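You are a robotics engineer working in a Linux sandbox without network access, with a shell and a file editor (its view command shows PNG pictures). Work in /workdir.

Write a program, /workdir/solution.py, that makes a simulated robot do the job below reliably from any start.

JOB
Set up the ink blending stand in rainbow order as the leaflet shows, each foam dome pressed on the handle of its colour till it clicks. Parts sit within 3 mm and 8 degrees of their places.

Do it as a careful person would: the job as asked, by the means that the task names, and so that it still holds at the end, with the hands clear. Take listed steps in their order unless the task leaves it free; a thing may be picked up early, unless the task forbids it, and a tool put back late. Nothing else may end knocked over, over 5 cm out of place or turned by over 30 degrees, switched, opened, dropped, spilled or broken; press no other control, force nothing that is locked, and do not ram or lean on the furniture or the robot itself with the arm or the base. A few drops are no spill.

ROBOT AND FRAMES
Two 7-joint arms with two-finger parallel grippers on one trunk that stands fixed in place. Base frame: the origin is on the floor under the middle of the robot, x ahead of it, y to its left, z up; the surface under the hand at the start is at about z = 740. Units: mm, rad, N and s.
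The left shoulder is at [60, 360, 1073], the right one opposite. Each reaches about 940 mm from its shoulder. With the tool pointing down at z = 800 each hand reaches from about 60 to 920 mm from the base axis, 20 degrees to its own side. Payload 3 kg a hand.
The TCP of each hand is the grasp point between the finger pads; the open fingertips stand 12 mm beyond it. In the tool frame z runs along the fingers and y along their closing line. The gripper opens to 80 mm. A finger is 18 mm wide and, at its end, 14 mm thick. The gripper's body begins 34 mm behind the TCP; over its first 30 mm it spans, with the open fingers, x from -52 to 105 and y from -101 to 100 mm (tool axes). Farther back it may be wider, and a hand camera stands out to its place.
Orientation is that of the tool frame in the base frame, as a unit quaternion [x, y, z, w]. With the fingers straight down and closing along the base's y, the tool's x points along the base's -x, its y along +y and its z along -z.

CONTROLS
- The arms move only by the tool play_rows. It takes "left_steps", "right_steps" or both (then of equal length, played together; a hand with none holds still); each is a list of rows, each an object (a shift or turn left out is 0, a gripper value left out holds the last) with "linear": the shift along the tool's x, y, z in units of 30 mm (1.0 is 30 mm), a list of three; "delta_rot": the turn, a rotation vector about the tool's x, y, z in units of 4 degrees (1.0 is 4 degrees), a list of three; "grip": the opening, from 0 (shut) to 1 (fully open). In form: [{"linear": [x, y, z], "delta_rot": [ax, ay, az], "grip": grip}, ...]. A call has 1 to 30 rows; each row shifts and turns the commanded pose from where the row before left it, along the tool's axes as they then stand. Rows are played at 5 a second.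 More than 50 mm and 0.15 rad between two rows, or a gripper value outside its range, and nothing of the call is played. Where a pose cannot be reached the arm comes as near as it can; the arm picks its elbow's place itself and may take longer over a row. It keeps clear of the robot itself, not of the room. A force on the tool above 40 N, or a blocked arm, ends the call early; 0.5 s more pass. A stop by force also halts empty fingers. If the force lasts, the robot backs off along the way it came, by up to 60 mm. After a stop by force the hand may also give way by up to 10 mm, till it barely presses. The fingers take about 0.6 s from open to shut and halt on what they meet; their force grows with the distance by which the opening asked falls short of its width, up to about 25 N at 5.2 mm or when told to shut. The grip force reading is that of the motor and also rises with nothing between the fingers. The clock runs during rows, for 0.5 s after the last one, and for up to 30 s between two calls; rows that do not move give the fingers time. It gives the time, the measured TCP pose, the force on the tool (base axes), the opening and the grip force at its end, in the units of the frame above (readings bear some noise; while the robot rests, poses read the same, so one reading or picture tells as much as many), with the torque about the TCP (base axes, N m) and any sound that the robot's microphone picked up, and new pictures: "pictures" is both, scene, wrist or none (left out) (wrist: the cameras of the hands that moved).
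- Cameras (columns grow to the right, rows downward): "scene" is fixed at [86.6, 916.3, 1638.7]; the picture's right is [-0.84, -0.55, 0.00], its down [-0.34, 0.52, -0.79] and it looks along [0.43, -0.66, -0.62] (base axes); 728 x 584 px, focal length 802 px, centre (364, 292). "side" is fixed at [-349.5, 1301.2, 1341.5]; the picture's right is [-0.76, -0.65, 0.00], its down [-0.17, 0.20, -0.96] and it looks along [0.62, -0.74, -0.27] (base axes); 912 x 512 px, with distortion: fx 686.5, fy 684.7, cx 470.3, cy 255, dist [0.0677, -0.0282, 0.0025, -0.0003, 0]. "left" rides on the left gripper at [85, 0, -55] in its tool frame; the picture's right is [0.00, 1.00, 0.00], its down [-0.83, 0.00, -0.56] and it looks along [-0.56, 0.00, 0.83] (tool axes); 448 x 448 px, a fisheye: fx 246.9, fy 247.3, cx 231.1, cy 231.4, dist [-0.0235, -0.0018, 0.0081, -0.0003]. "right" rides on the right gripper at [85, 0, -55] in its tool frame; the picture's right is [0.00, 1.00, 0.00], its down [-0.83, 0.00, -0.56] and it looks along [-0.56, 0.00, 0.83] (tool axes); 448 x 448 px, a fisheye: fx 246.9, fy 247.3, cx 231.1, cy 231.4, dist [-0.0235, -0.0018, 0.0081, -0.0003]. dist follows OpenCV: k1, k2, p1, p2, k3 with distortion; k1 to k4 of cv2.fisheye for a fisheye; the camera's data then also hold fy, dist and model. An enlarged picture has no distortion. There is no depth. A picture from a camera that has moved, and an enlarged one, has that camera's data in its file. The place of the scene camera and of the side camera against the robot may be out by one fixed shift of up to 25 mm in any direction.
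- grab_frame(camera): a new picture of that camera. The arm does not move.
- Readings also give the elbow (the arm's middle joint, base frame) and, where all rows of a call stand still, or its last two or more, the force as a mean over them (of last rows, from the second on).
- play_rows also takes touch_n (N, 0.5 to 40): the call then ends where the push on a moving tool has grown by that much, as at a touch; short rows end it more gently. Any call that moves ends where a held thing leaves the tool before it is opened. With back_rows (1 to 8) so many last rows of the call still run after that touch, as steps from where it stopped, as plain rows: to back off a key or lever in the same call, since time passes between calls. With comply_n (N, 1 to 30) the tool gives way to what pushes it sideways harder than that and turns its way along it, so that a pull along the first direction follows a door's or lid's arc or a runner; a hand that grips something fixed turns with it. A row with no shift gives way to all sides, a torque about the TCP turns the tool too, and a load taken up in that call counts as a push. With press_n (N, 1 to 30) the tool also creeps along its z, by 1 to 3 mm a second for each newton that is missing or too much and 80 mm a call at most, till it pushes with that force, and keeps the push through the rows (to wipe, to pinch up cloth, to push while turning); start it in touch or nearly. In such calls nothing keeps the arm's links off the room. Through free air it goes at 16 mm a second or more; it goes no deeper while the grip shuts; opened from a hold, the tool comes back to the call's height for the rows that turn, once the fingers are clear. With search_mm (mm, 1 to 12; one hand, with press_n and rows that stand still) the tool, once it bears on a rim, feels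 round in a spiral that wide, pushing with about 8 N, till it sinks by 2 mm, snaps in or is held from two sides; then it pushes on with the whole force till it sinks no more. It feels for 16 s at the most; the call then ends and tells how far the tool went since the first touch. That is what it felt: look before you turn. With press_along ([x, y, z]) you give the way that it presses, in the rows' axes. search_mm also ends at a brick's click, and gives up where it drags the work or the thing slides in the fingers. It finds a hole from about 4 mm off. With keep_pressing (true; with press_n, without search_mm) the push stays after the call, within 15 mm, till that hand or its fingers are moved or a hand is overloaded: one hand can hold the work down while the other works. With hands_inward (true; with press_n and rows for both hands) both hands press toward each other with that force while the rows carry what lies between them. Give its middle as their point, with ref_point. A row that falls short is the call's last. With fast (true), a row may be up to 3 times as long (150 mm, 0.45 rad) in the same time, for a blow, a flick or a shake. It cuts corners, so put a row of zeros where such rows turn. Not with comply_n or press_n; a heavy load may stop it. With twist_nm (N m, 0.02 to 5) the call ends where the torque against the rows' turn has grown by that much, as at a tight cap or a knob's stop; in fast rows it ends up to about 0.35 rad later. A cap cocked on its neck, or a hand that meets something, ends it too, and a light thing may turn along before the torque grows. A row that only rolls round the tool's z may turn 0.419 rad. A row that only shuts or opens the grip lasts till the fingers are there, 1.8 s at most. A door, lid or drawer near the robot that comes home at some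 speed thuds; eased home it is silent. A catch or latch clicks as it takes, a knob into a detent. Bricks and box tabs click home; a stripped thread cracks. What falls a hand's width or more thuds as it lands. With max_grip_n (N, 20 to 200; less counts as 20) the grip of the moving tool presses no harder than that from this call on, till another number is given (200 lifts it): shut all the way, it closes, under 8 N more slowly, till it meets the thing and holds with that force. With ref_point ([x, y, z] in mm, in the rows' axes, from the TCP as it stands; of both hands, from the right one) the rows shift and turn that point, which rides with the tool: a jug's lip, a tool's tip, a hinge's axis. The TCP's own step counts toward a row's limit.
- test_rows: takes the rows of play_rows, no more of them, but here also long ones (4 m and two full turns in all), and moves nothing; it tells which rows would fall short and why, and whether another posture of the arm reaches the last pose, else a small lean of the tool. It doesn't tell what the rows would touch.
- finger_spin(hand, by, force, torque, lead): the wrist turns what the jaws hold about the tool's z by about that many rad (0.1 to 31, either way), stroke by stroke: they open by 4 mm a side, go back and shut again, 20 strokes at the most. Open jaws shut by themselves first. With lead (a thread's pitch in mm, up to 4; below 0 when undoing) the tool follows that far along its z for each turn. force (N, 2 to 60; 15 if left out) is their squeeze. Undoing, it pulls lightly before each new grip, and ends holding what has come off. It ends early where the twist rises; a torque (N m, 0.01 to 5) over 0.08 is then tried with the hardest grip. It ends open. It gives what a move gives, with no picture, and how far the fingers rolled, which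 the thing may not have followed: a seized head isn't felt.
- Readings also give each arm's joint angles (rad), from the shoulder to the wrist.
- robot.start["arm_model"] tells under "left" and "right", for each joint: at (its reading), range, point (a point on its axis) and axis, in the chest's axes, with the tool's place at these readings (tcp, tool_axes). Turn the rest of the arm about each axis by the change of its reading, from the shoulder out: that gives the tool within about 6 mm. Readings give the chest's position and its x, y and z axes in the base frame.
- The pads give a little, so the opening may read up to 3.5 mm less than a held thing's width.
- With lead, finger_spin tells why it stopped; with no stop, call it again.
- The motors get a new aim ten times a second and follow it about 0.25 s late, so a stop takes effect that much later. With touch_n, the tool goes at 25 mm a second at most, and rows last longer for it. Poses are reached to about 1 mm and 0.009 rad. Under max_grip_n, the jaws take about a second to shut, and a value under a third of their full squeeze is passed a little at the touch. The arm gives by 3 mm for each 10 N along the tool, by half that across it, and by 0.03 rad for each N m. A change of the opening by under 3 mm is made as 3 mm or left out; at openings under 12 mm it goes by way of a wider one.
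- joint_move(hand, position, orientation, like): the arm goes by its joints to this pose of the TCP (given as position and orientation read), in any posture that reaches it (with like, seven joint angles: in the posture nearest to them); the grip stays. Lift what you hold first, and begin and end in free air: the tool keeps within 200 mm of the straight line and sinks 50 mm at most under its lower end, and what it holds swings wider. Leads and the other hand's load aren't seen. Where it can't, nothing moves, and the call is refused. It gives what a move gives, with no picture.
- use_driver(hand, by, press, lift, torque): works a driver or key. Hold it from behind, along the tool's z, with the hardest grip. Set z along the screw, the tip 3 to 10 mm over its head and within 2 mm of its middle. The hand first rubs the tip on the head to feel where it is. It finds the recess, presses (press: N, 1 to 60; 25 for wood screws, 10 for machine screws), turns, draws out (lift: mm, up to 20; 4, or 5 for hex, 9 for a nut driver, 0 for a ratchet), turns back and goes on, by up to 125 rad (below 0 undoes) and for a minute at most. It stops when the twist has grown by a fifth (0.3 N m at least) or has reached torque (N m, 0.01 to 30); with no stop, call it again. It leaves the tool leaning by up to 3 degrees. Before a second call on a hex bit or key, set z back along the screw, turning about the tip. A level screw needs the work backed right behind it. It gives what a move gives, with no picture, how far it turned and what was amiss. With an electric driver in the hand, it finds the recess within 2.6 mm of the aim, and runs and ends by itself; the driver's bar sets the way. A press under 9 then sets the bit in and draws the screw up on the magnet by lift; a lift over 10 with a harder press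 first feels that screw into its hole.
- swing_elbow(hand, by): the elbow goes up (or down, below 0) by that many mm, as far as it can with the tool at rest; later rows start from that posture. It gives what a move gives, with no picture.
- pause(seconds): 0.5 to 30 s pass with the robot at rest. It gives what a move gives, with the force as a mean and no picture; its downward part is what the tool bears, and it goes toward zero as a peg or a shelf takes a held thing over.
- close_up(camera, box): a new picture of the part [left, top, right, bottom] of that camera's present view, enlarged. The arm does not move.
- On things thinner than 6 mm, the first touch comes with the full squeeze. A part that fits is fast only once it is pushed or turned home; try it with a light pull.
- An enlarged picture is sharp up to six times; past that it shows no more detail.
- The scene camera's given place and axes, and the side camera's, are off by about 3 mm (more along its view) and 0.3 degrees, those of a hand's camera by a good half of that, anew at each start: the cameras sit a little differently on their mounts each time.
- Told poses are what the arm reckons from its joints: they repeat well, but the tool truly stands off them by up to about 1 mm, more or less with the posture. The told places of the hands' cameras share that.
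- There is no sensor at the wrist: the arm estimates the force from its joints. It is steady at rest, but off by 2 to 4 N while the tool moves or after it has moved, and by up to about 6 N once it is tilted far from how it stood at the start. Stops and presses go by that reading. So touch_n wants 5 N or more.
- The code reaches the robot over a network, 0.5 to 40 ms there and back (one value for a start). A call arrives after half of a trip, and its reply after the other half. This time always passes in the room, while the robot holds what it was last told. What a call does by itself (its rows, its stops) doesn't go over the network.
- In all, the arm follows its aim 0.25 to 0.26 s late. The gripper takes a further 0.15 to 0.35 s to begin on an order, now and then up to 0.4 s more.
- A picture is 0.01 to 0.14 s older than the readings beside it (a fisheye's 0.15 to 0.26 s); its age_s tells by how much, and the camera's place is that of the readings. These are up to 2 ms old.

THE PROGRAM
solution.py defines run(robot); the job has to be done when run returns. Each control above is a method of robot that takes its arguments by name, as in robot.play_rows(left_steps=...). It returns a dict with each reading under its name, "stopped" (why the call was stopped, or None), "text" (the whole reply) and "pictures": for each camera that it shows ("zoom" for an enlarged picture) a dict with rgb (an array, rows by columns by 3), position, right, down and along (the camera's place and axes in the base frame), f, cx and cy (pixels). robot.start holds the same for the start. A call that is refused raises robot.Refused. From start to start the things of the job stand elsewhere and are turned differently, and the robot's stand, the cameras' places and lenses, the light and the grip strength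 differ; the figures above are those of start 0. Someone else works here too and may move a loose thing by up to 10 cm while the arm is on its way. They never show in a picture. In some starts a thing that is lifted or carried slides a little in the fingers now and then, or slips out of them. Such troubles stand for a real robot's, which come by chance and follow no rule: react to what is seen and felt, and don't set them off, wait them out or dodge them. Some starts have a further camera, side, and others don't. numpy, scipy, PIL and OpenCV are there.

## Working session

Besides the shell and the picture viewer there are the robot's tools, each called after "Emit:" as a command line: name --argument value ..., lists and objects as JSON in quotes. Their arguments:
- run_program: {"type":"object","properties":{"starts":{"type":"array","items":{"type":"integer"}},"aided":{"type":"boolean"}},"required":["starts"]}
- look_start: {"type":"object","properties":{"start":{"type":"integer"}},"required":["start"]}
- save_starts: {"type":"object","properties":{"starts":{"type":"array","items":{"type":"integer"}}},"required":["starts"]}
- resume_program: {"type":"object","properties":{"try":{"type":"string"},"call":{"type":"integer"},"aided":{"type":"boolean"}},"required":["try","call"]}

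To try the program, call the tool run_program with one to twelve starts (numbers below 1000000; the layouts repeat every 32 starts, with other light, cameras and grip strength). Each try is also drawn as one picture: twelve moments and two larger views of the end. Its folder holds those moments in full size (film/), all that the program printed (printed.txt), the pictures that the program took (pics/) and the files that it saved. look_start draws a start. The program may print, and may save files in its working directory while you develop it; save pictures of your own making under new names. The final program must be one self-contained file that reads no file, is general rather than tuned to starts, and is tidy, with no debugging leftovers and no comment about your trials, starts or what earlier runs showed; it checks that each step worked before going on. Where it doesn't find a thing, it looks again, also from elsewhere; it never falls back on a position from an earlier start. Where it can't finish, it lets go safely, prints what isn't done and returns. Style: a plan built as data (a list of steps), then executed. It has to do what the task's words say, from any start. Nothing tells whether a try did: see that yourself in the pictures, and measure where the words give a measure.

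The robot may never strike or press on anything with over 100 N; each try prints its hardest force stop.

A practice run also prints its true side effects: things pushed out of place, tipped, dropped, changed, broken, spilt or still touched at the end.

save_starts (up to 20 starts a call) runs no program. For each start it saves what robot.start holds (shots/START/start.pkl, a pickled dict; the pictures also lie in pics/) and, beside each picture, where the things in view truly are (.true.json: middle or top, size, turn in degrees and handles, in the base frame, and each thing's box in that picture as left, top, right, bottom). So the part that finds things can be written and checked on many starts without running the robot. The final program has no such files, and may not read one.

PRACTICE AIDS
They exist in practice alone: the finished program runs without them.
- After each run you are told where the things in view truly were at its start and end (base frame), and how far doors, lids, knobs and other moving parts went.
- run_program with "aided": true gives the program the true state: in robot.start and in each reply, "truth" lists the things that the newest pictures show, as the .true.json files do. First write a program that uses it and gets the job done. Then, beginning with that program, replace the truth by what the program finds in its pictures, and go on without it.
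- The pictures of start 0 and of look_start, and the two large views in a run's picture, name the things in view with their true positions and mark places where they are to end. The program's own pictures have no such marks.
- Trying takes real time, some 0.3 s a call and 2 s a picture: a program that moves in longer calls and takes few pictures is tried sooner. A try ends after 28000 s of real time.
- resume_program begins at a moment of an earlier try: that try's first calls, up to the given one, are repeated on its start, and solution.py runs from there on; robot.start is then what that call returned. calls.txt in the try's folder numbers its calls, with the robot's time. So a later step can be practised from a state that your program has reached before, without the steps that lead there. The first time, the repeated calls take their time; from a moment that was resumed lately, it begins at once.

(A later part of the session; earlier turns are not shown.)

```bash
cd /workdir && cat src/30_world.py src/40_arm.py
```

```text
# ---------------------------------------------------------------- what is known of the table

BOARD_TOP = TABLE + 9
LEAFLET_WIDTH, LEAFLET_DEPTH, LEAFLET_SLOPE = 420, 150, 1.73
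AREA = grid(np.arange(280, 1140, 4), np.arange(-1020, 640, 4), [TABLE])[:, :, 0]
SEATS = {"ink": (-ROW, 10), "handle": (ROW, 8), "dome": (ROW, 70)}   # y and z of a part's base on the stand
SURE = {"ink": 0.38, "handle": 0.52, "dome": 0.68}                # support that tells a part from others of its colour


@dataclass(eq=False)
class Part:
    kind: str
    colour: str
    pose: np.ndarray = None
    done: bool = False          # it sits in its seat
    clicked: bool = False       # a dome that has been pressed home
    support: float = 0.0        # how well it fitted the pictures in which it was found
    studied: bool = False       # its pose comes from pictures from several sides
    hunts: int = 0              # how often it has been searched for in vain
    last_place: np.ndarray = None
    misses: list = field(default_factory=list)

    @property
    def shape(self):
        return SHAPES[self.kind]

    @property
    def middle(self):
        return carry(self.pose, self.shape.middle)

    def lumps(self, grown=1.0):
        middle = self.shape.middle
        return [carry(self.pose, middle + (lump - middle) * grown) for lump in self.shape.lumps]

    def respun(self, pose, like):
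        """A round part's turn about its axis does not show, so it is kept as it is in another pose."""
        return pose if self.kind == "ink" else pointed(frame(pose[:3, 3], like[:3, :3]), unit(pose[:3, 2]))

    def looks(self, pose):
        """The shape and the tint by which the part is made out in a pose; a dome on its head hides its colour."""
        on_its_head = self.kind == "dome" and tilt_of(pose) > 130 * DEG
        return (SHAPES["underside"], "white") if on_its_head else (self.shape, self.colour)

    def leanings(self, pose):
        """Starts for a fit near a pose; a dome's outline is too round to lead from one tilt to another."""
        leans = around(6) * 22 * DEG if self.kind == "dome" else []
        return [pose] + [leant(pose, self.shape.middle, lean) for lean in leans]

    def __str__(self):
        return f"{self.colour} {self.kind}"


def resting_poses(kind, place, floors):
    """The usual ways in which a part rests at a place, on floors of these heights."""
    shape = SHAPES[kind]
    ways = {"ink": [(0, 15, 90)], "handle": [(0, 360, 360), (83, 20, 360)], "dome": [(0, 360, 360)]}[kind]
    turns = [turn(Z * yaw * DEG) @ turn(Y * tilt * DEG) for tilt, step, last in ways for yaw in range(0, last, step)]
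    return [frame((place - axes @ shape.middle) * [1, 1, 0] + Z * (floor - (shape.skin @ axes[2]).min()), axes)
            for axes in turns for floor in floors]


def all_turns(kind):
    """Orientations, evenly spread, in which a part may come to lie after a fall."""
    step = np.pi / 8
    return [turn(Z * yaw) @ turn(Y * tilt) @ turn(Z * spin) for tilt in np.arange(9) * step
            for yaw in np.linspace(0, 2 * np.pi, max(1, round(16 * np.sin(tilt))), endpoint=False)
            for spin in np.arange(4 if kind == "ink" else 1) * step]


def nearest_views(views, point, count):
    seeing = [view for view in views if view.sees(point)]
    return sorted(seeing, key=lambda view: np.linalg.norm(view.eye - point) / view.focal[0])[:count]


class World:
    def __init__(self):
        self.parts = [Part(kind, colour) for kind in SEATS for colour in RAINBOW]
        self.stand = None
        self.boards = []
        self.leaflet = None
        self.back_wall = self.right_wall = None
        self.bare = None

    def part(self, kind, colour):
        return next(p for p in self.parts if (p.kind, p.colour) == (kind, colour))

    def others(self, part=None):
        return [p for p in self.parts if p is not part and p.pose is not None]

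    def seat(self, part):
        """Where a part belongs; a dome belongs on its handle as that stands."""
        handle = self.part("handle", part.colour)
        if part.kind == "dome" and handle.done:
            return frame(carry(handle.pose, Z * 68.5) - Z * 6.5, self.stand[:3, :3])
        return self.stand @ frame((COLUMNS[RAINBOW.index(part.colour)], *SEATS[part.kind]))

    def clear_view(self, view, point, but=None, lumps=()):
        """The view without what lies before a point: wood, these lumps, and all parts but one."""
        distance = np.linalg.norm(point - view.eye)
        cover = [lump for other in self.others(but) for lump in other.lumps(1.06)
                 if np.linalg.norm(lump.mean(0) - view.eye) < distance and np.linalg.norm(other.middle - point) < 170]
        return view.hiding(cover + list(lumps), self.in_wood)

    def find_room(self, views):
        """Walls, leaflet, boards and the bare stretches of the table."""
        (light, colourful, wood), seen = mosaic(
            views, lambda v: (np.log(v.rgb.mean(-1) + 0.02), v.hsv[..., 1], v.mask("board")), AREA)
        self.bare = (colourful < 0.18) & (light > -0.9) & (seen > 0.3)
        xs, ys = AREA[:, 0, 0], AREA[0, :, 1]
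        rise = np.zeros_like(light)
        rise[1:-1] = np.clip(light[2:] - light[:-2], -0.15, 0.15) * (xs[1:-1, None] > 740) * self.bare[2:]
        self.leaflet = best_rectangle(rise, AREA, (8, LEAFLET_WIDTH), 20, np.arange(-12, 13) * DEG)[1]

        def groove(profile, places, first, last):
            depth = np.minimum(np.roll(profile, 5), np.roll(profile, -5)) - profile
            return places[np.argmax(np.where((places > first) & (places < last), depth, -9))]

        beside = (np.abs(ys - self.leaflet[1, 3]) > 300) & (ys > -700) & (ys < 450)
        self.back_wall = groove(np.median(light[:, beside], 1), xs, self.leaflet[0, 3] + LEAFLET_DEPTH, 1115)
        self.right_wall = groove(np.median(light[(xs > 400) & (xs < 950)], 0), ys, -995, -620)
        self.boards = []
        for _ in range(2):
            score, pose = best_rectangle(wood, AREA, (222, 228), 14, np.arange(-45, 45, 1.5) * DEG)
            if score > 0.25:
                self.boards.append(self.fit_board(pose, nearest_views(views, pose[:3, 3], 4)))
                wood = wood * (np.linalg.norm(AREA - pose[:3, 3], axis=-1) > 160)

    @staticmethod
    def fit_board(pose, views):
        """Kind and pose of a board; one that shows dark holes is a rack with rails."""
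        holes = np.array([[x, y, 24] for x, y in product(RAILS, (-68, 0, 68))])
        poses = [pose @ frame(axes=quarter) for quarter in quarter_turns()]
        places = np.array([carry(p, np.vstack([holes, holes + Y * 24])) for p in poses])
        value = mosaic(views, lambda v: [v.hsv[..., 2]], places)[0][0]
        shade = value[:, :6].mean(1) / np.median(value[:, 6:])
        kind = "rack" if shade.min() < 0.74 else "board"
        return kind, fit(SHAPES[kind], "board", poses[shade.argmin()], views, (8, 5, 3, 2.5), ON_TABLE)[0]

    def find_stand(self, views):
        """Look for the stand anywhere in the views; tell whether it was found."""
        places = AREA + Z * 20
        (wood,), seen = mosaic(views, lambda v: [v.mask("stand")], places)
        evidence = (wood - 0.3) * np.minimum(seen * 5, 1)
        pose = best_rectangle(evidence, places, (332, 132), 16, np.arange(0, 180, 2) * DEG)[1]
        poses = [pose, pose @ frame(axes=turn(Z * np.pi))]
        if self.stand is None:
            rows = np.array([carry(p, [[x, ROW, 28] for x in COLUMNS]) for p in poses])
            pose = poses[mosaic(views, lambda v: [v.rgb.mean(-1)], rows)[0][0].mean(1).argmin()]
        else:
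            pose = max(poses, key=lambda p: p[:3, 0] @ self.stand[:3, 0])
        pose = fit(SHAPES["stand"], "stand", pose, views, (10, 6, 4, 3), ON_TABLE)[0]
        return self.fit_stand(nearest_views(views, pose[:3, 3], 4) or views, pose)

    def fit_stand(self, views, guess):
        """Take the stand's pose from the marks on its top; tell whether they are there.

        Where parts hide all but its long edges, these cannot place it and only confirm the guess.
        """
        marks, guess = SHAPES["marks"], at_height(guess, TABLE)
        near, slid = (fit_marks(marks, start, views) for start in (guess, slide_onto_marks(marks, guess, views, 8)))
        pose, support, (crosswise, _) = slid if slid[2].sum() > 1.2 * near[2].sum() else near
        self.dbg = (pose, support, crosswise)  # dev
        if support < 0.4 or abs(pose[2, 3] - TABLE) > 5:
            return False
        if crosswise < 9 and self.stand is not None:
            return abs(carry(np.linalg.inv(self.stand), pose[:3, 3])[1]) < 4
        self.move_stand(pose)
        return True

    def move_stand(self, pose):
        pose = frame(pose[:3, 3], turn(Z * np.arctan2(pose[1, 0], pose[0, 0])))
        for part in self.parts:
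            if part.done:
                part.pose = pose @ np.linalg.inv(self.stand) @ part.pose
        self.stand = pose

    def without_known(self, views, colours):
        """The views without the known parts of these colours."""
        known = [lump for part in self.others() if part.colour in colours for lump in part.lumps(1.2)]
        return [view.hiding(known) for view in views]

    def find_parts(self, wanted, views):
        """Look for these parts, resting as usual, anywhere in the views; those that are not found get no pose.

        Returns the places where their colours show, the plainest first.
        """
        for part in wanted:
            part.pose, part.studied = None, False
        colours = sorted({part.colour for part in wanted})
        views = self.without_known(views, colours)
        levels = np.array([mosaic(views, lambda v: [v.mask(c) for c in colours], AREA + Z * height)[0]
                           for height in (12, 24, 38, 58)])
        floor, in_front, places = self.floor_height(AREA), ~self.behind_leaflet(AREA), []
        for colour, votes in zip(colours, levels.swapaxes(0, 1)):
            votes = np.max([cv2.GaussianBlur(v, (0, 0), 1.8) - cv2.GaussianBlur(v, (0, 0), 14) for v in votes], 0)
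            finds = []
            for i, j in peaks_of(votes * in_front, 0.17):
                near = floor[max(i - 5, 0):i + 6, max(j - 5, 0):j + 6]
                floors = {near.min(), min(near.max(), BOARD_TOP)}
                places.append(AREA[i, j] + Z * 25)
                chosen = nearest_views(views, places[-1], 4)
                for part in wanted:
                    if part.colour == colour and chosen:
                        extent = np.array([1, 1, 0]) * (28 if part.kind == "handle" else 17.5)
                        rests = resting_poses(part.kind, AREA[i, j], floors)
                        start = search(part.shape, colour, rests, extent, chosen)[0]
                        finds.append((*fit(part.shape, colour, start, chosen, (5, 4, 3, 2), LOOSE), part))
            for pose, support, part in sorted(finds, key=lambda find: -find[1]):
                middle = carry(pose, part.shape.middle)
                taken = any(other.colour == colour and other.shape.depth(carry(np.linalg.inv(other.pose), middle)) > -7
                            for other in self.others())
                if part.pose is None and support > SURE[part.kind] and not taken:
                    part.pose, part.support = pose, support
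        return places

    def find_rings(self, views):
        """The places where a dome seems to lie on its head."""
        evidence = white_rings(self.without_known(views, RAINBOW), AREA + Z * 27) * ~self.behind_leaflet(AREA)
        return [AREA[peak] + Z * 25 for peak in peaks_of(evidence, 0.4)]

    def find_upset(self, part, views, place):
        """Look for a part that may lie any way up near a place, in views from several sides."""
        part.pose, finds = None, [(None, 0.0)]
        views = [self.clear_view(view, place) for view in self.without_known(views, [part.colour])]
        steps = np.arange(-54, 55, 3)
        cells = place * [1, 1, 0] + grid(steps, steps, np.arange(TABLE + 2, TABLE + 100, 3)).reshape(len(steps), -1, 3)
        shares = [sample(view.mask(part.colour) * view.open, view.project(cells)) / len(views) for view in views]
        weight = np.sum(shares, 0) ** 8
        if np.sum(weight) > 10:
            centre = np.average(cells.reshape(-1, 3), 0, weight.ravel())
            finds.append(fit_any_way_up(part.shape, part.colour, all_turns(part.kind), centre, views))
        if part.kind == "dome" and views:
            rests = [frame((*place[:2], TABLE + height), DOWN) for height in range(23, 60, 7)]
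            start = search(SHAPES["underside"], "white", rests, (28, 28, 0), views)[0]
            finds.append(fit(SHAPES["underside"], "white", start, views, (5, 4) + FINE, LOOSE))
        pose, part.support = max(finds, key=lambda find: find[1])
        self.dbg = finds  # dev
        part.pose, part.studied = (pose, True) if part.support > 0.55 else (None, False)

    def is_seated(self, part, slack=1.0):
        """Whether a part sits in its seat; a dome that has clicked cannot sit askew, however it looks."""
        error = np.linalg.inv(self.seat(part)) @ part.pose
        yaw = abs(wrap(4 * np.arctan2(error[1, 0], error[0, 0]))) / 4 if part.kind == "ink" else 0
        rise = {"ink": 2.5, "handle": 3.0, "dome": 4.2}[part.kind]
        shares = (np.linalg.norm(error[:2, 3]) / 3, abs(error[2, 3]) / rise, max(tilt_of(error), yaw) / (7 * DEG))
        return max(shares) < (4 if part.clicked else slack)

    def loose_near(self, point, radius, but):
        """The parts that are not in their seats and lie near a point, the nearest first."""
        distances = {part: np.linalg.norm((part.middle - point)[:2]) for part in self.others(but) if not part.done}
        return sorted((part for part in distances if distances[part] < radius), key=distances.get)

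    def behind_leaflet(self, places):
        local = carry(np.linalg.inv(self.leaflet), places)
        return (local[..., 0] > 5) & (np.abs(local[..., 1]) < LEAFLET_WIDTH / 2)

    def floor_height(self, places):
        """Height of the table, a board, a rail or the stand under these places."""
        height = np.full(places.shape[:-1], TABLE)
        for kind, pose in self.boards + [("stand", self.stand)]:
            local = carry(np.linalg.inv(pose), places)[..., :2]
            for lump in SHAPES[kind].lumps:
                over = box_depth(local, lump.min(0)[:2], lump.max(0)[:2]) > 0
                height[over] = np.maximum(height[over], TABLE + lump[:, 2].max())
        return height

    def in_wood(self, points):
        """Which points lie in the stand or in a rail."""
        height = self.floor_height(points)
        return (height > BOARD_TOP + 1) & (points[..., 2] < height + 0.5)

    def things(self, but=None):
        """Convex lumps of the boards, the stand and all parts but one."""
        wood = [carry(at_height(pose, TABLE), lump) for kind, pose in self.boards + [("stand", self.stand)]
                for lump in SHAPES[kind].lumps]
        return wood + [lump for other in self.others(but) for lump in other.lumps()]

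    def solids(self, but=None):
        """Convex lumps of everything on and around the table, save one part."""
        half = LEAFLET_WIDTH / 2 + 2
        leaflet = [carry(self.leaflet, box_skin((x, -half, 0), (240, half, (x + 4) * LEAFLET_SLOPE), 999))
                   for x in range(0, LEAFLET_DEPTH, 3)]
        walls = [box_skin((self.back_wall - 6, -1200, 0), (1300, 900, 2000), 9999),
                 box_skin((0, -1200, 0), (1300, self.right_wall + 6, 2000), 9999)]
        return self.things(but) + leaflet + walls


class Relief:
    """The height of the highest thing over each place of the table."""
    CORNER, CELL, SIZE = np.array([0, -1200]), 1.5, (850, 1400)

    def __init__(self, lumps):
        self.heights = np.full(self.SIZE, TABLE, np.float32)
        self.widened = {}
        for lump in sorted(lumps, key=lambda lump: lump[:, 2].max()):
            outline = cv2.convexHull(self.cells(lump)[:, ::-1].astype(np.int32))
            cv2.fillConvexPoly(self.heights, outline, max(lump[:, 2].max(), TABLE))

    def cells(self, points):
        return np.rint((points[..., :2] - self.CORNER) / self.CELL).astype(int)

    def overlap(self, points, margin):
        """How far each set of points has to rise to clear everything within `margin` to its sides."""
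        if margin not in self.widened:
            disc = cv2.getStructuringElement(cv2.MORPH_ELLIPSE, (2 * round(margin / self.CELL) + 1,) * 2)
            self.widened[margin] = cv2.dilate(self.heights, disc)
        heights = self.widened[margin].take(self.cells(points) @ [self.SIZE[1], 1], mode="clip")
        return (heights - points[..., 2]).max(-1)


# ---------------------------------------------------------------- the arms

CRUISE = 915.0
TALLEST = 95.0      # how far a finished handle stands above the table
SINKING = 18.0      # mm a row on the way down to the things, slow enough for a force stop to be gentle
CAMERA = np.array([85.0, 0, -55])
PLAIN_JOINTS = (0.0, -0.3, 0.0, 2.5, 0.0, 1.0, -0.8)    # elbow up, with the tool down
INWARD_JOINTS = (0.5, 0.3, 0.0, 2.3, 1.8, 1.2, -1.2)    # elbow up, with the tool towards the other hand
STILL = [{"linear": [0, 0, 0]}] * 2


def attitude(lean, yaw):
    """Axes of a tool that hangs down, is turned by `yaw` and then leant by a rotation vector."""
    return turn(lean) @ turn(Z * yaw) @ DOWN


def rows_between(poses):
    steps = [np.linalg.inv(first) @ second for first, second in zip(poses, poses[1:])]
    return [{"linear": (step[:3, 3] / 30).tolist(),
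             "delta_rot": (Rotation.from_matrix(step[:3, :3]).as_rotvec() / (4 * DEG)).tolist()} for step in steps]


class Arm:
    """One arm with its gripper and camera; `readings` is shared by both arms."""

    def __init__(self, robot, side, readings):
        self.robot, self.side, self.readings = robot, side, readings
        self.sign = 1 if side == "left" else -1
        self.shoulder = np.array([60, self.sign * 360, 1073])
        self.rest = frame((400, self.sign * 480, 1030), DOWN)
        self.offset, self.white = np.zeros(3), np.ones(3)
        self.last_view = None
        self.clicked = False

    @property
    def pose(self):
        return frame(self.readings[self.side + "_position"],
                     Rotation.from_quat(self.readings[self.side + "_orientation"]).as_matrix())

    @property
    def width(self):
        return self.readings[self.side + "_width"]

    @property
    def joints(self):
        return list(self.readings[self.side + "_joint angles"])

    @property
    def wound_up(self):
        """Whether the upper arm has twisted far round; while it leans back, a little twist grows on the way out."""
        _, lean, twist = self.joints[:3]
        return abs(twist) > (0.45 if lean < 0 else 1.3)

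    @property
    def lowest(self):
        """The height of the hand's lowest point."""
        return carry(self.pose, np.concatenate(HAND_BODY + finger_lumps(self.width)))[:, 2].min()

    def wrist(self, poses):
        """Where the forearm ends for these tool poses."""
        along = poses[..., :3, 2]
        flange = poses[..., :3, 3] - 207 * along
        return flange + 88 * unit(np.cross(np.cross(along, self.shoulder - flange), along))

    def bend(self, poses):
        """About how far the tool is bent down from the line of the forearm."""
        span = self.wrist(poses) - self.shoulder
        length, outward = np.linalg.norm(span, axis=-1), unit(span * [1, 1, 0])
        at_wrist = np.arccos(np.clip((393 ** 2 + length ** 2 - 327 ** 2) / (2 * 393 * length), -1, 1))
        forearm = at_wrist + 12 * DEG - np.arcsin(span[..., 2] / length)
        return np.arctan2(-poses[..., 2, 2], (poses[..., :3, 2] * outward).sum(-1)) - forearm

    def bearing(self, place):
        return np.arctan2(place[..., 1] - self.shoulder[1], place[..., 0] - self.shoulder[0])

    def roll(self, poses):
        """The turn of the last joint from the middle of its range."""
        x, z = poses[..., :3, 0], poses[..., :3, 2]
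        level = x + (z - Z) * (x[..., 2] / (1 - z[..., 2]))[..., None]
        return wrap(np.arctan2(-level[..., 1], -level[..., 0]) - self.bearing(poses[..., :3, 3]) + self.sign * 45 * DEG)

    def yaw(self, pose):
        return self.roll(pose) + self.bearing(pose[:3, 3]) - self.sign * 45 * DEG

    def line(self, start, end, stride=45.0, angle=0.13, count=1):
        """Poses from one pose to another, turning the way that the last joint can go."""
        leans = [swing(-Z, pose[:3, 2]) for pose in (start, end)]
        yaws = [self.yaw(pose) for pose in (start, end)]
        turning = np.linalg.norm(leans[1] - leans[0]) + abs(yaws[1] - yaws[0])
        count = max(count, int(np.ceil(max(apart(start, end) / stride, turning / angle))))
        return [frame(start[:3, 3] + t * (end[:3, 3] - start[:3, 3]),
                      attitude(leans[0] + t * (leans[1] - leans[0]), yaws[0] + t * (yaws[1] - yaws[0])))
                for t in np.arange(1, count + 1) / count]

    def path(self, waypoints, stride, angle=0.13, sinking=SINKING):
        poses = [self.pose]
        for waypoint in waypoints:
            drop = poses[-1][2, 3] - waypoint[2, 3] if waypoint[2, 3] < CRUISE - 3 else 0
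            poses += self.line(poses[-1], waypoint, stride, angle, max(1, int(np.ceil(drop / sinking))))
        return poses

    def can_follow(self, waypoints):
        rows = rows_between(self.path(waypoints, 400, 0.6, 400))
        return "every row is in reach" in self.robot.test_rows(**{self.side + "_steps": rows})

    def play(self, rows, **options):
        """Play any number of rows; returns why they were stopped, if they were."""
        for first in range(0, len(rows), 30):
            reply = self.robot.play_rows(**{self.side + "_steps": rows[first:first + 30]}, **options)
            self.readings.update(reply)
            self.clicked |= any(sound in str(reply.get("heard")) for sound in ("snap", "click"))
            note_reply(self, reply)  # dev
            if reply["stopped"]:
                return reply["stopped"]
        return None

    def go(self, *waypoints, opening=None, stride=45.0):
        rows = rows_between(self.path(waypoints, stride)) + STILL
        if opening is not None:
            rows[0]["grip"] = opening / 80
        stopped = self.play(rows)
        if stopped or apart(self.pose, waypoints[-1]) > 8:
            note("    stuck", self.side, r1(self.pose[:3, 3]), "for", r1(waypoints[-1][:3, 3]), r1(self.joints))  # dev
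            raise Stuck(f"the {self.side} arm did not get there: {stopped or 'out of reach'}")

    def swing_to(self, pose, joints=PLAIN_JOINTS):
        """Go through free air by the joints, into the posture nearest to these; failing that, along a line."""
        before = self.joints  # dev
        try:
            self.readings.update(self.robot.joint_move(
                hand=self.side, position=pose[:3, 3].tolist(), like=list(joints),
                orientation=Rotation.from_matrix(pose[:3, :3]).as_quat().tolist()))
        except self.robot.Refused:
            note("    joint_move refused", self.side, r1(before), r1(pose[:3, 3], 0))  # dev
            self.go(pose)
            self.keep_elbow_up()
        note("    swung", self.side, r1(before), r1(self.joints), r1(self.pose[:3, 3], 0), "elbow", r1(self.readings[self.side + "_elbow"], 0), "t", self.readings["time"])  # dev
        if apart(self.pose, pose) > 8:
            raise Stuck(f"the {self.side} arm did not get there: {self.readings['stopped']}")

    def keep_elbow_up(self):
        """Raise an elbow that has strayed to the side, where there may be a wall."""
        sideways = unit(np.cross(Z, self.wrist(self.pose) - self.shoulder))
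        if abs((self.readings[self.side + "_elbow"] - self.shoulder) @ sideways) > 90:
            before = (r1(self.readings[self.side + "_elbow"], 0), r1(self.joints), self.readings["time"], self.pose)  # dev
            self.readings.update(self.robot.swing_elbow(hand=self.side, by=200))
            note("    elbow", self.side, *before[:2], "->", r1(self.readings[self.side + "_elbow"], 0), r1(self.joints), r1(self.readings["time"] - before[2]), r1(apart(self.pose, before[3])), self.readings["stopped"])  # dev

    def settle(self, target):
        """Go to a pose and take out what is left over sideways."""
        for _ in range(4):
            self.go(target, stride=15)
            if np.linalg.norm((self.pose - target)[:2, 3]) < 0.35:
                return

    def feel(self, target, stride=3.0):
        """Go slowly till the target or a touch; returns how far above the target the hand ended."""
        self.play(rows_between(self.path([target], stride)), touch_n=7)
        return self.pose[2, 3] - target[2, 3]

    def press(self, forces):
        """Press along the tool with one force after the other till it clicks, and back off; tell whether it did."""
        self.clicked = False
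        for force in forces:
            if not self.clicked:
                self.play(STILL * 2, press_n=force)
                note("    pressed", force, r1(self.pose[:3, 3]), self.readings[self.side + "_wrist_force"], self.clicked)  # dev
        self.play(rows_between(self.path([shifted(self.pose, Z * 48)], 12)) + STILL)
        return self.clicked

    def grip(self, opening):
        """Open or shut; foam that gives way can end the call early, so it is repeated."""
        for _ in range(3):
            if not self.play([{"grip": opening / 80}]):
                return

    def view(self, picture):
        return View(picture, self.pose, self.width, self.offset, self.white)

    def look(self):
        self.last_view = self.view(self.robot.grab_frame(camera=self.side)["pictures"][self.side])
        return self.last_view

    def look_closely(self, point, radius):
        """An enlarged picture of a ball around a point."""
        lens = self.last_view
        point = carry(lens.tool @ np.linalg.inv(self.pose), point)
        half = min(lens.focal[0] * np.arctan2(radius, np.linalg.norm(point - lens.eye)), 150)
        middle = np.clip(lens.project(point), half, len(lens.rgb) - half)
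        box = [round(float(edge)) for edge in (*(middle - half), *(middle + half))]
        return self.view(self.robot.close_up(camera=self.side, box=box)["pictures"]["zoom"])
```

```bash
cd /workdir && cat src/50_grasps.py
```

```text
# ---------------------------------------------------------------- choosing grasps and places

@dataclass(frozen=True)
class Grip:
    """How one kind of part is taken; heights count from the part's base, and angles are in degrees."""
    bands: tuple        # (height, width) of the places for the pads; all but the first serve on a lying part only
    play: float         # how far the middle of the pads may be off a band
    squeeze: float      # the opening asked for while the part is held
    turns: int          # the number of ways round in which it may be held
    skews: tuple        # (about its axis, across it): how the jaws may be askew when nothing else will do
    seat_tips: float    # height of the fingertips when it is taken to its seat
    seat_pitch: int     # how far the tool may then be pitched against the part
    seat_drop: float    # how far above its seat the fingers may be held up
    rim: float          # how far above its seat it first meets it
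    caught: float       # how far above its seat it is so well in that it may be let go

    @property
    def width(self):
        return self.bands[0][1]

    @property
    def empty(self):
        """The opening under which there is nothing between the fingers."""
        return max(self.squeeze + 0.7, 10)


GRIPS = {
    "ink": Grip(((12, 36),), 15, 0, 4, tuple(product((0, -10, 10, -20, 20), repeat=2)), 15, 20, 7.5, 8, 5.5),
    "handle": Grip(((56.3, 31.6), (20, 19.8), (11, 19.8)), 7, 0, 36, tuple(product([0], (0, -11, 11, -22, 22))),
                   48, 20, 4, 20, 12),
    "dome": Grip(((10, 31.7),), 6, 22, 24, ((0, 0), (0, -10), (0, 10)), 2.5, 20, 4, 8, 5),
}
GAP = 6.0
HAND_BOXES = (((-22, -102, -100), (22, 102, -34)), ((-53, -13, -83), (-29, 13, -44)), ((20, -14, -100), (112, 14, -68)),
              ((73, -14, -68), (96, 14, -47)), ((-46, -90, -150), (46, 90, -108)), ((-50, -50, -270), (50, 50, -150)))
FINGER_BOXES = (((-9, 0, -6), (9, 14, 12)), ((-10, 5, -14), (10, 20, -6)), ((-11, 8, -34), (11, 26, -14)))
HAND = np.concatenate([box_skin(*box, 12) for box in HAND_BOXES])
FINGER_SKIN = np.concatenate([box_skin(*box, 5) for box in FINGER_BOXES])
FOREARM = 65 * unit(box_skin((-1, -1, -1), (1, 1, 0), 0.4))


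@dataclass
class Option:
    """A pose for one arm's tool, to take a part or to put it somewhere."""
    cost: float
    arm: Arm
    pose: np.ndarray
    opening: float = 0.0
    direct: bool = False


def spins(kind):
    count = GRIPS[kind].turns
    return np.array([frame(axes=turn(Z * 2 * np.pi * k / count)) for k in range(count)])


def carry_all(poses, points):
    return points @ poses[:, :3, :3].swapaxes(1, 2) + poses[:, None, :3, 3]


def finger_points(opening):
    return np.vstack([(FINGER_SKIN + Y * opening / 2) * [1, side, 1] for side in (1, -1)])


def is_upset(hold):
    """Whether a part is held so far off its axis that this hand cannot stand it up."""
    return bool(hold[2, 2] > -0.48)


def room_between(hold, other, shut):
    """The least gap between two hands with these holds on one part, as either of them comes or goes."""
    gaps, opened = [], finger_points(shut + 2 * GAP)[::3]
    hand = np.vstack([HAND[HAND[:, 2] > -110][::2], opened])
    skin = np.vstack([finger_points(shut)[::2], hand, opened - Z * 12, opened - Z * 26])
    for still, moving in ((hold, other), (other, hold)):
        points = carry(np.linalg.inv(still) @ moving, skin)
        folded = np.where(Y, np.abs(points) - shut / 2, points)
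        gaps += [-box_depth(points, *box).max() for box in HAND_BOXES]
        gaps += [-box_depth(folded, *box).max() for box in FINGER_BOXES]
    return min(gaps)


def meetings(arms, holds, place):
    """Costs and pairs of tool poses with which both arms have their holds on a part at a place."""
    level = turn(swing(unit(holds[1][:3, 2] - holds[0][:3, 2]), Y * arms[0].sign))
    poses = np.array([frame(place, turn(Y * angle * DEG) @ level) @ frame(-holds[0][:3, 3]) @ holds
                      for angle in range(0, 360, 15)])
    return [(sum((arm.roll(pose) - arm.sign * 70 * DEG) ** 2 + 8 * pose[2, 2] for arm, pose in zip(arms, pair)), pair)
            for pair in poses]


def rate(arm, poses, relief, opening, most_lift, part=None):
    """Lift tool poses clear of the relief; returns the costs and poses of those that will do.

    `part` is the relief of a part that the fingers have to pass on their way down.
    """
    poses = poses[(np.linalg.norm(arm.wrist(poses) - arm.shoulder, axis=1) < 722) & (poses[:, 2, 2] < -0.46)]
    poses = poses[(abs(arm.roll(poses)) < 160 * DEG) & (arm.bend(poses) > -25 * DEG)]
    fingers = finger_points(opening)
    poses = poses[relief.overlap(carry_all(poses, fingers[::3]), 1.5) < most_lift]
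    wrist = arm.wrist(poses)
    forearm = [(wrist + unit(arm.shoulder - wrist) * along)[:, None] + FOREARM for along in (0, 80, 160)]
    points = np.concatenate([carry_all(poses, np.vstack([HAND, fingers])), *forearm], 1)
    tight, fair, ample = (np.maximum(relief.overlap(points, margin) + 1.5, 0) for margin in (1.5, 4.5, 9))
    lift = np.where(fair <= most_lift, fair, tight)
    stretch = np.linalg.norm(wrist + np.outer(lift, Z) - arm.shoulder, axis=1)
    good = (lift <= most_lift) & (stretch < 718)
    if part is not None:
        good &= part.overlap(points, 1.5) <= lift
    poses[:, 2, 3] += lift
    sight = carry_all(poses, np.linspace(0.25, 0.9, 12)[:, None] * CAMERA) + Z * np.linspace(0, 25, 12)[:, None]
    lean = np.arccos(np.clip(-poses[:, 2, 2], -1, 1))
    costs = (1.2 * lean + 5 * np.maximum(lean - 40 * DEG, 0) + 0.25 * lift + 4.0 * (fair > lift) + (ample > lift + 1)
             + 1.5 * (relief.overlap(sight, 4.5) > 0) + np.maximum(stretch - 695, 0) ** 2 / 120
             + 4 * np.maximum(abs(arm.roll(poses)) - 130 * DEG, 0) + 4 * np.maximum(10 * DEG - arm.bend(poses), 0))
    return costs[good], poses[good]


def effort(arm, poses):
    """A small cost for turning the hand away from how it stands."""
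    turning = np.abs(arm.roll(poses) - arm.roll(arm.pose)) + np.linalg.norm(poses[:, :3, 2] - arm.pose[:3, 2], axis=1)
    return 0.1 * turning + 0.8 * np.minimum(turning / (12 * DEG), 1)


class Planner:
    """Finds ways to take one part and to put it in its seat or, failing that, on a free spot.

    A hold is the tool's pose in the frame of the part.
    """

    def __init__(self, world, arms, part, lumps=()):
        self.world, self.arms, self.part, self.grip = world, arms, part, GRIPS[part.kind]
        self.relief = Relief(world.solids(but=part) + list(lumps))

    def places(self, arm, hold, targets, drop):
        """Costs and tool poses for putting the part, held this way, on the targets."""
        poses = (np.reshape(targets, (-1, 1, 4, 4)) @ spins(self.part.kind) @ hold).reshape(-1, 4, 4)
        return rate(arm, poses, self.relief, self.grip.width + 8, drop)

    def seatings(self, arm, hold):
        return self.places(arm, hold, [self.world.seat(self.part)], self.grip.seat_drop)

    def standings(self, arm, hold):
        return self.places(arm, hold, self.spots, 4 if self.part.kind == "handle" else 12)

    def takeovers(self, hold):
        """Costs and holds with which the other hand can take the part out of this hold."""
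        square = 0 if self.part.kind == "ink" else np.arctan2(hold[1, 1], hold[0, 1])
        upright = next(own for own, _, _, cost in self.seating_holds() if cost == 0)
        holds = np.array([frame(axes=turn(Z * square) @ quarter) @ upright for quarter in quarter_turns()])
        room = np.array([room_between(hold, other, self.grip.width) for other in holds])
        return 8 / room[room > 2], holds[room > 2]

    def seat_is_free(self):
        """Whether the part can be brought into its seat at all."""
        taken = self.world.loose_near(self.world.seat(self.part)[:3, 3], 34, self.part)
        return not taken and any(len(self.seatings(arm, hold)[0])
                                 for (hold, *_), arm in product(self.seating_holds(), self.arms))

    @cached_property
    def spots(self):
        """Poses on bare table from which the part is easier to take on."""
        places = AREA[::6, ::6].reshape(-1, 3)
        bare = cv2.erode(self.world.bare.astype(np.uint8), np.ones((19, 19)))[::6, ::6].ravel() > 0
        places = places[bare & (places[:, 0] > 345) & (places[:, 1] < 430)]
        room = sum(self.relief.overlap(places[:, None], margin) < 1 for margin in (30, 48, 66, 90))
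        seat = self.world.seat(self.part)
        last = min(self.arms, key=lambda arm: np.linalg.norm(seat[:3, 3] - arm.shoulder))
        far = np.linalg.norm((places - last.shoulder)[:, :2], axis=1) > 740
        cost = np.linalg.norm(places - seat[:3, 3], axis=1) / 250 - room + 99 * (far | (room < 1))
        spots = []
        while len(spots) < 4 and cost.min() < 50:
            spots.append(frame(places[cost.argmin()], seat[:3, :3]))
            cost = cost + 1.5 * (np.linalg.norm(places - spots[-1][:3, 3], axis=1) < 120) + 99 * (cost == cost.min())
        return spots

    def seating_holds(self):
        """Holds as (hold, opening, most lift, cost)."""
        grip = self.grip
        for pitch in np.arange(-grip.seat_pitch, grip.seat_pitch + 1, 10) * DEG:
            height = grip.seat_tips + 12 * np.cos(pitch) + 9 * abs(np.sin(pitch))
            yield frame(Z * height, turn(Y * pitch) @ DOWN), grip.width + 2 * GAP, 1.5, 4.5 * abs(pitch)

    def moving_holds(self, skews):
        """Holds that serve to move the part on, if not to seat it; keeping back from the band gains reach."""
        grip, tilt = self.grip, tilt_of(self.part.pose) / DEG
        pitches = [p for p in range(-180, 180, 6) if abs(abs(p) - tilt) <= 60]
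        for (height, width), (skew, roll), pitch, back in product(
                grip.bands if 45 < tilt < 135 else grip.bands[:1], skews, pitches, np.array([0, 0.4, 0.8]) * grip.play):
            axes = Rotation.from_euler("ZXY", (skew, roll, pitch), degrees=True).as_matrix() @ DOWN
            askew = np.hypot(skew, roll)
            yield (frame(Z * height, axes) @ frame(-Z * (3 + back)), width + 2 * GAP + 0.45 * askew,
                   max(grip.play - back, 1.5), 0.2 * back + 0.15 * askew)

    def grasps(self, direct=True):
        """Options for taking the part, the best first; with `direct` false, none that lead to its seat."""
        grip, own, options = self.grip, Relief(self.part.lumps()), []
        ways = [(0, self.seating_holds())] * direct
        ways += [(5, self.moving_holds(grip.skews[:1])), (7, self.moving_holds(grip.skews[1:]))]
        turned = self.part.pose @ spins(self.part.kind)
        for base, holds in ways:
            if min((option.cost for option in options), default=np.inf) < base + 2.5:
                continue
            for (hold, opening, most_lift, extra), arm in product(holds, self.arms):
                costs, poses = rate(arm, turned @ hold, self.relief, opening, most_lift, own)
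                if len(costs):
                    onward = (self.seatings(arm, hold) if base == 0 else
                              self.takeovers(hold) if is_upset(hold) else self.standings(arm, hold))
                    costs += base + extra + effort(arm, poses) + onward[0].min(initial=np.inf)
                    for miss in self.part.misses:
                        costs += 3.0 * (np.linalg.norm(poses[:, :3, :3] - miss[:3, :3], axis=(1, 2)) < 0.5)
                    options += [Option(cost, arm, pose, opening, direct and (base == 0 or is_upset(hold)))
                                for cost, pose in zip(costs, poses) if cost < np.inf]
        return sorted(options, key=lambda option: option.cost)

    def follow(self, option, moved):
        """The same grasp on the part after its pose was corrected by `moved`, or None if it is blocked now."""
        pose = shifted(option.pose, carry(moved, option.pose[:3, 3]) - option.pose[:3, 3])
        _, poses = rate(option.arm, pose[None], self.relief, option.opening, 3.0, Relief(self.part.lumps()))
        return replace(option, pose=poses[0]) if len(poses) else None
```

```bash
cd /workdir && sed -n 1,330p src/60_job.py
```

```text
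# ---------------------------------------------------------------- the job

# Where the hands stop to look over the table: x, y of the left, y of the right, z, outward lean in degrees.
SWEEP = ((470, 350, -250, 1030, 0), (600, 350, -250, 1030, 0), (720, 350, -250, 1000, 18),
         (720, 50, -540, 1000, 18), (600, 50, -540, 1030, 0), (470, 50, -540, 1030, 0))
HIGH, LOW = 90.0, 30.0                              # heights over a grasp from which the part is looked at
MEETING = np.array([520.0, 0, 980])                 # where a part is passed from hand to hand
NUDGES = (0, 1.1, -1.1, 2, -2, 3, -3)               # aims, in turn, along the tool's x, which sight tells least well


@dataclass
class Load:
    """A part in an arm's fingers, with the tool's pose in its frame and its own pose when it was taken."""
    arm: Arm
    part: Part
    hold: np.ndarray
    source: np.ndarray

    @property
    def pose(self):
        return self.arm.pose @ np.linalg.inv(self.hold)

    def lumps(self):
        return replace(self.part, pose=self.pose).lumps(1.06)


class Job:
    def __init__(self, robot):
        self.robot, self.readings = robot, dict(robot.start)
        self.arms = [Arm(robot, side, self.readings) for side in ("left", "right")]
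        self.world = World()
        self.load = None
        self.last_arm = self.arms[0]
        self.troubles = (Setback, robot.Refused)

    # ------------------------------------------------------------ getting about

    def route(self, arm, target):
        """Waypoints to a pose: up, in from the leaflet and the wall, across, out again and down."""
        here = arm.pose
        if alike(at_height(here, 0), at_height(target, 0), 30, 20):
            level = max(here[2, 3], target[2, 3])
            return [at_height(here, level), at_height(target, level), target]
        corners = [here, self.inside(arm, here), self.inside(arm, target), target]
        level = self.carrying_height(corners) if self.holds(arm) else CRUISE
        return [at_height(corner, max(corner[2, 3], level)) for corner in corners] + [target]

    def carrying_height(self, corners):
        """How high the hand has to pass these poses with its load, which is not to fall far if it slips."""
        arm, corners = self.load.arm, [at_height(corner, CRUISE) for corner in corners]
        poses = np.array([pose for pair in zip(corners, corners[1:]) for pose in arm.line(*pair, 20)])
        held = carry(np.linalg.inv(self.load.hold), self.load.part.shape.skin[::3])
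        points = carry_all(poses, np.vstack([HAND, finger_points(arm.width), held]))
        things = np.concatenate(self.world.things())
        near = (np.linalg.norm(things[:, None, :2] - poses[::2, :2, 3], axis=-1) < 120).any(1)
        over_things = things[near, 2].max(initial=TABLE) - points[..., 2].min()
        return CRUISE + min(max(over_things, Relief(self.world.solids()).overlap(points, 9).max()) + 18, 0)

    def inside(self, arm, pose):
        """The nearest pose in which the hand hangs straight down and is free to turn."""
        x, y, z = pose[:3, 3]
        foot = arm.shoulder * [1, 1, 0]
        span = np.array([min(x, self.world.leaflet[0, 3] - 110), max(y, self.world.right_wall + 150), 0]) - foot
        span = unit(span) * np.clip(np.linalg.norm(span), 290, 760)
        return frame(foot + span + Z * z, attitude(np.zeros(3), arm.yaw(pose)))

    def travel(self, arm, target, opening=None):
        self.make_way_for(arm)
        self.last_arm = arm
        arm.go(*self.route(arm, target), opening=opening)
        arm.keep_elbow_up()

    def other(self, arm):
        return self.arms[arm is self.arms[0]]

    def holds(self, arm):
        return self.load is not None and self.load.arm is arm

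    def retire(self, arm):
        """Bring an arm to its rest, by its joints if need be."""
        if not alike(arm.pose, arm.rest, 10, 10):
            try:
                arm.go(*self.route(arm, arm.rest), opening=None if self.holds(arm) else 80)
            except Stuck:
                if arm.lowest < TABLE + TALLEST:
                    raise
                arm.swing_to(arm.rest)

    def unwind(self, arm):
        if arm.wound_up:
            self.retire(arm)
            arm.swing_to(arm.rest)

    def make_way_for(self, arm):
        self.retire(self.other(arm))
        if not self.holds(arm):
            self.unwind(arm)

    def first_in_reach(self, options):
        """The best option that the arm can really get to and away from, or None."""
        failed = []
        for option in options:
            if len(failed) < 14 and not any(f.arm is option.arm and alike(f.pose, option.pose, 4, 9) for f in failed):
                self.make_way_for(option.arm)
                if option.arm.can_follow(self.route(option.arm, option.pose) + [at_height(option.pose, CRUISE)]):
                    return option
                note("    out of reach:", describe(option))  # dev
                failed.append(option)
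        return None

    # ------------------------------------------------------------ looking

    def sweep(self, shift=0.0):
        """Pictures of the whole table, each with the arm that took it."""
        views = []
        for x, left, right, z, lean in SWEEP:
            goals = [frame((x - shift, y + shift, z), attitude(-Y * lean * DEG, 0)) for y in (left, right)]
            count = max(len(arm.line(arm.pose, goal)) for arm, goal in zip(self.arms, goals))
            steps = {arm.side + "_steps": rows_between([arm.pose] + arm.line(arm.pose, goal, count=count)) + STILL
                     for arm, goal in zip(self.arms, goals)}
            reply = self.robot.play_rows(pictures="wrist", **steps)
            self.readings.update(reply)
            for arm in self.arms:
                arm.last_view = arm.view(reply["pictures"][arm.side])
                views.append((arm, arm.last_view))
        return views

    def nearest_arm(self, place):
        return min(self.arms, key=lambda arm: np.linalg.norm(place - arm.shoulder))

    def face(self, arm, place, roll):
        """Bring the hand's camera to look at a place, from the side that this roll of the hand gives if it can."""
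        ahead = arm.bearing(place) - arm.sign * 45 * DEG
        spot = self.inside(arm, at_height(frame(place - turn(Z * (ahead + roll)) @ X * 70, DOWN), CRUISE))[:3, 3]
        roll = np.clip(wrap(np.arctan2(*(place - spot)[1::-1]) - ahead), -135 * DEG, 135 * DEG)
        pose = frame(spot, attitude(np.zeros(3), ahead + roll))
        if self.first_in_reach([Option(0, arm, pose)]):
            self.travel(arm, pose, 80)
        return alike(arm.pose, pose, 10, 10)

    def find_stand(self, failure=Setback):
        """Look all over the table for the stand."""
        for shift in (40, -25):
            self.park()
            if self.world.find_stand([view for _, view in self.sweep(shift)]):
                return
        raise failure("the stand is not to be seen")

    def locate(self, part, views):
        """Find a part by studying, from three sides, the places where the views show something like it."""
        places = self.world.find_parts([part], views)
        if part.pose is not None:
            places.insert(0, part.middle)
        elif part.kind == "dome":
            places = self.world.find_rings(views)[:2] + places
        tried = []
        for place in places:
            if len(tried) < 4 and not part.studied and all(np.linalg.norm(place - other) > 45 for other in tried):
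                tried.append(place)
                arm = self.nearest_arm(place)
                views = [arm.look_closely(place, 75) for roll in (-100, 0, 100) if self.face(arm, place, roll * DEG)]
                self.world.find_upset(part, views, place)
                note("    studied", part, r1(place, 0), len(views), "sup", [r1(f[1], 2) for f in self.world.dbg[1:]], part.pose is not None and (r1(part.middle), r1(part.pose[:3, 2], 2)))  # dev

    def hunt(self, part):
        """Look for a lost part: around where it last was, and then all over the table."""
        if part.last_place is not None:
            arm = self.nearest_arm(part.last_place)
            self.travel(arm, self.inside(arm, frame((*part.last_place[:2], 1010), DOWN)), 80)
            self.locate(part, [arm.look()])
        for shift in (0, 40):
            if part.pose is None:
                self.park()
                self.locate(part, [view for _, view in self.sweep(shift)])
        if part.pose is None:
            part.hunts += 1
            raise Setback(f"the {part} is not to be seen")

    def refit(self, part, view, pose, lumps=()):
        """Fit a part near a pose in one view; returns the pose and its support."""
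        view = self.world.clear_view(view, carry(pose, part.shape.middle), part, lumps)
        looks, likely = part.looks(pose), Z if tilt_of(pose) < 45 * DEG else pose[:3, 2]
        found, support = best_fit(*looks, part.leanings(pose), view, FINE, likely)
        if support < 0.85:
            start = search(*looks, [pose], (14, 14, 0), [view])[0]
            found, support = best_fit(*looks, [found, *part.leanings(start)], view, (5, 4) + FINE, likely)
        return part.respun(found, pose), support

    def observe(self, arm, part):
        """Take the part's pose from an enlarged picture and tell so; if it is not there, search for it."""
        view = arm.look_closely(part.middle, 55)
        pose, support = self.refit(part, view, part.pose)
        note("    seen", part, r1(pose[:3, 3]), "tilt", r1(tilt_of(pose) / DEG), "sup", r1(support, 2), "moved", r1(apart(pose, part.pose)))  # dev
        if support < (0.55 if part.studied else 0.75):
            part.last_place = part.middle
            self.locate(part, [view, arm.look()])
            if part.pose is None:
                self.hunt(part)
            return False
        part.pose = pointed(pose, Z) if tilt_of(pose) < (7 if part.kind == "dome" else 3) * DEG else pose
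        if np.linalg.norm(part.middle - self.world.seat(part)[:3, 3]) < 45 and self.check_stand(arm.look()):
            part.done = self.world.is_seated(part)
        return True

    def check_around(self, view, place, but):
        """Find the loose things near a place again if the view does not show them where they were."""
        for other in self.world.loose_near(place, 240, but):
            clear = self.world.clear_view(view, other.middle, other, self.load.lumps() if self.load else [])
            if clear.sees(other.middle) and not clear.shows(other.colour, other.middle):
                last = other.pose
                self.world.find_parts([other], [clear])
                note("    neighbour", other, r1(last[:3, 3]), "->", None if other.pose is None else r1(other.pose[:3, 3]))  # dev
                other.pose = last if other.pose is None else other.pose

    def check_stand(self, view):
        """Fit the stand between the parts; tell whether it is about where it was."""
        cover = [lump for part in self.world.others() for lump in part.lumps(1.1)
                 if np.linalg.norm(part.middle - self.world.stand[:3, 3]) < 330]
        before = self.world.stand  # dev
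        found = self.world.fit_stand([view.hiding(cover + (self.load.lumps() if self.load else []))], self.world.stand)
        if not found or apart(before, self.world.stand) > 2.5: note("    stand", r1(self.world.dbg[0][:3, 3] - before[:3, 3]), "sup", r1(self.world.dbg[1], 2), "x", r1(self.world.dbg[2]), found)  # dev
        return found

    def check_hold(self, view=None):
        """See how the held part sits in the fingers, and tell whether that could be made out."""
        arm, part = self.load.arm, self.load.part
        grip, before = GRIPS[part.kind], np.linalg.inv(self.load.hold)
        if arm.width < grip.empty:
            part.last_place, self.load = arm.pose[:3, 3], None
            raise Setback(f"the {part} has left the fingers")
        view = (view or arm.look_closely(carry(self.load.pose, part.shape.middle), 50)).of_held()
        narrowed = min((arm.width + 0.7) / grip.width, 1) if grip.squeeze else 1
        tool = view.tool @ np.diag([1, narrowed, 1, 1])
        looks, likely = part.looks(frame(axes=DOWN) @ before), self.load.pose[:3, 2]
        pose, support = best_fit(*looks, part.leanings(tool @ before), view, FINE, likely)
        if support < 0.85:
            starts = [tool @ frame(shift, turn(Y * pitch * DEG)) @ before for shift, pitch in
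                      product((Z * 0, Z * 7, X * 7, X * -7), (0, -15, 15, -35, 35))]
            pose, support = best_fit(*looks, [pose] + starts, view, (8, 6, 4) + FINE, likely)
        inside, level = np.linalg.inv(tool) @ pose, unit(np.cross(Y, view.tool[2, :3]))
        raw = inside  # dev
        inside = along_sight(inside, carry(np.linalg.inv(tool), view.eye), self.load.hold[:3, 3], level, 0)
        note("    hold", r1(raw[:3, 3]), r1(inside[:3, 3]), "axis", r1(inside[:2, 2] / DEG), "was", r1(before[:3, 3]), "sup", r1(support, 2), "w", arm.width)  # dev
        clear = support > (0.75 if is_upset(self.load.hold) else 0.5)
        if clear:
            self.load.hold = np.linalg.inv(part.respun(inside, before))
        return clear

    def check_seat(self, view):
        """Fit what the held part goes into or onto."""
        part = self.load.part
        if part.kind == "dome":
            handle = self.world.part("handle", part.colour)
            pose, support = self.refit(handle, view, handle.pose, self.load.lumps())
            note("    handle", r1(carry(np.linalg.inv(self.world.seat(handle)) @ pose, [[0, 0, 0], [0, 0, 62]])), "sup", r1(support, 2))  # dev
            if support < 0.6 or not alike(pose, handle.pose, 12, 10):
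                handle.done = False
                raise Setback(f"the {handle} is not as it was left")
            handle.pose = along_sight(pose, view.eye, Z * 62, Z, self.world.seat(handle)[2, 3] + 62)
        elif not self.check_stand(view):
            raise Setback("the stand cannot be made out")

    def check_part(self, part, view, slack=1.0):
        """Tell from an enlarged picture whether a part sits in its seat."""
        part.pose, support = self.refit(part, view, self.world.seat(part))
        part.done = support > 0.65 and self.world.is_seated(part, slack)
        note("    result", part, part.done, r1((np.linalg.inv(self.world.seat(part)) @ part.pose)[:3, 3]), "tilt", r1(tilt_of(part.pose) / DEG), "sup", r1(support, 2))  # dev

    # ------------------------------------------------------------ handling

    def planner(self, part, lumps=()):
        return Planner(self.world, self.arms, part, lumps)

    def choose_grasp(self, part, direct):
        option = self.first_in_reach(self.planner(part).grasps(direct))
        if option is None:
            raise NoWay(f"there is no way to take the {part}")
        note("    grasp", describe(option))  # dev
        return option

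    def approach(self, part, direct):
        """Bring the open hand just over the part, looking at it from high up and from near.

        Returns the grasp, or None if the part turns out to sit in its seat.
        """
        try:
            option, height = self.choose_grasp(part, direct), HIGH
        except NoWay:
            arm = self.nearest_arm(part.middle)
            if self.face(arm, part.middle, 0) and self.observe(arm, part) and part.done:
                return None
            option, height = self.choose_grasp(part, direct), HIGH
        for _ in range(8):
            arm, aimed, before = option.arm, option.pose, part.pose
            self.travel(arm, shifted(aimed, Z * height), option.opening)
            if height == HIGH:
                self.check_around(arm.look(), part.middle, part)
            seen = self.observe(arm, part)
            if part.done:
                return None
            if height == LOW:
                steady = seen and alike(before, part.pose, 6, 10)
                grasp = steady and self.planner(part).follow(option, part.pose @ np.linalg.inv(before))
                if grasp:
                    return grasp
                arm.go(shifted(arm.pose, Z * (HIGH - LOW)))
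            option = self.choose_grasp(part, direct)
            height = LOW if seen and option.arm is arm and alike(option.pose, aimed, 30, 29) else HIGH
        raise Setback(f"the {part} cannot be made out well")

    def pick(self, part, grasp):
        """Take the part that the open hand stands over, and lift it."""
        arm = grasp.arm
        part.misses.append(grasp.pose)
        arm.settle(shifted(grasp.pose, Z * (LOW - 6)))
        if arm.feel(grasp.pose) > 2.5:
            raise Setback(f"the fingers met something on their way to the {part}")
        arm.grip(GRIPS[part.kind].squeeze)
        note("    shut", arm.width, self.readings[arm.side + "_grasp_force"], "at", r1(arm.pose[:3, 3] - grasp.pose[:3, 3]))  # dev
        if arm.width < GRIPS[part.kind].empty:
            arm.grip(grasp.opening)
            raise Setback(f"the fingers missed the {part}")
        self.load = Load(arm, part, np.linalg.inv(part.pose) @ arm.pose, part.pose)
        part.pose, part.clicked, part.studied = None, False, False
        arm.go(*[shifted(arm.pose, Z * up) for up in (5, 12, 22, 40)])
        self.check_hold()
        part.misses.pop()

    def choose_place(self, ways, arm, part, hold):
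```

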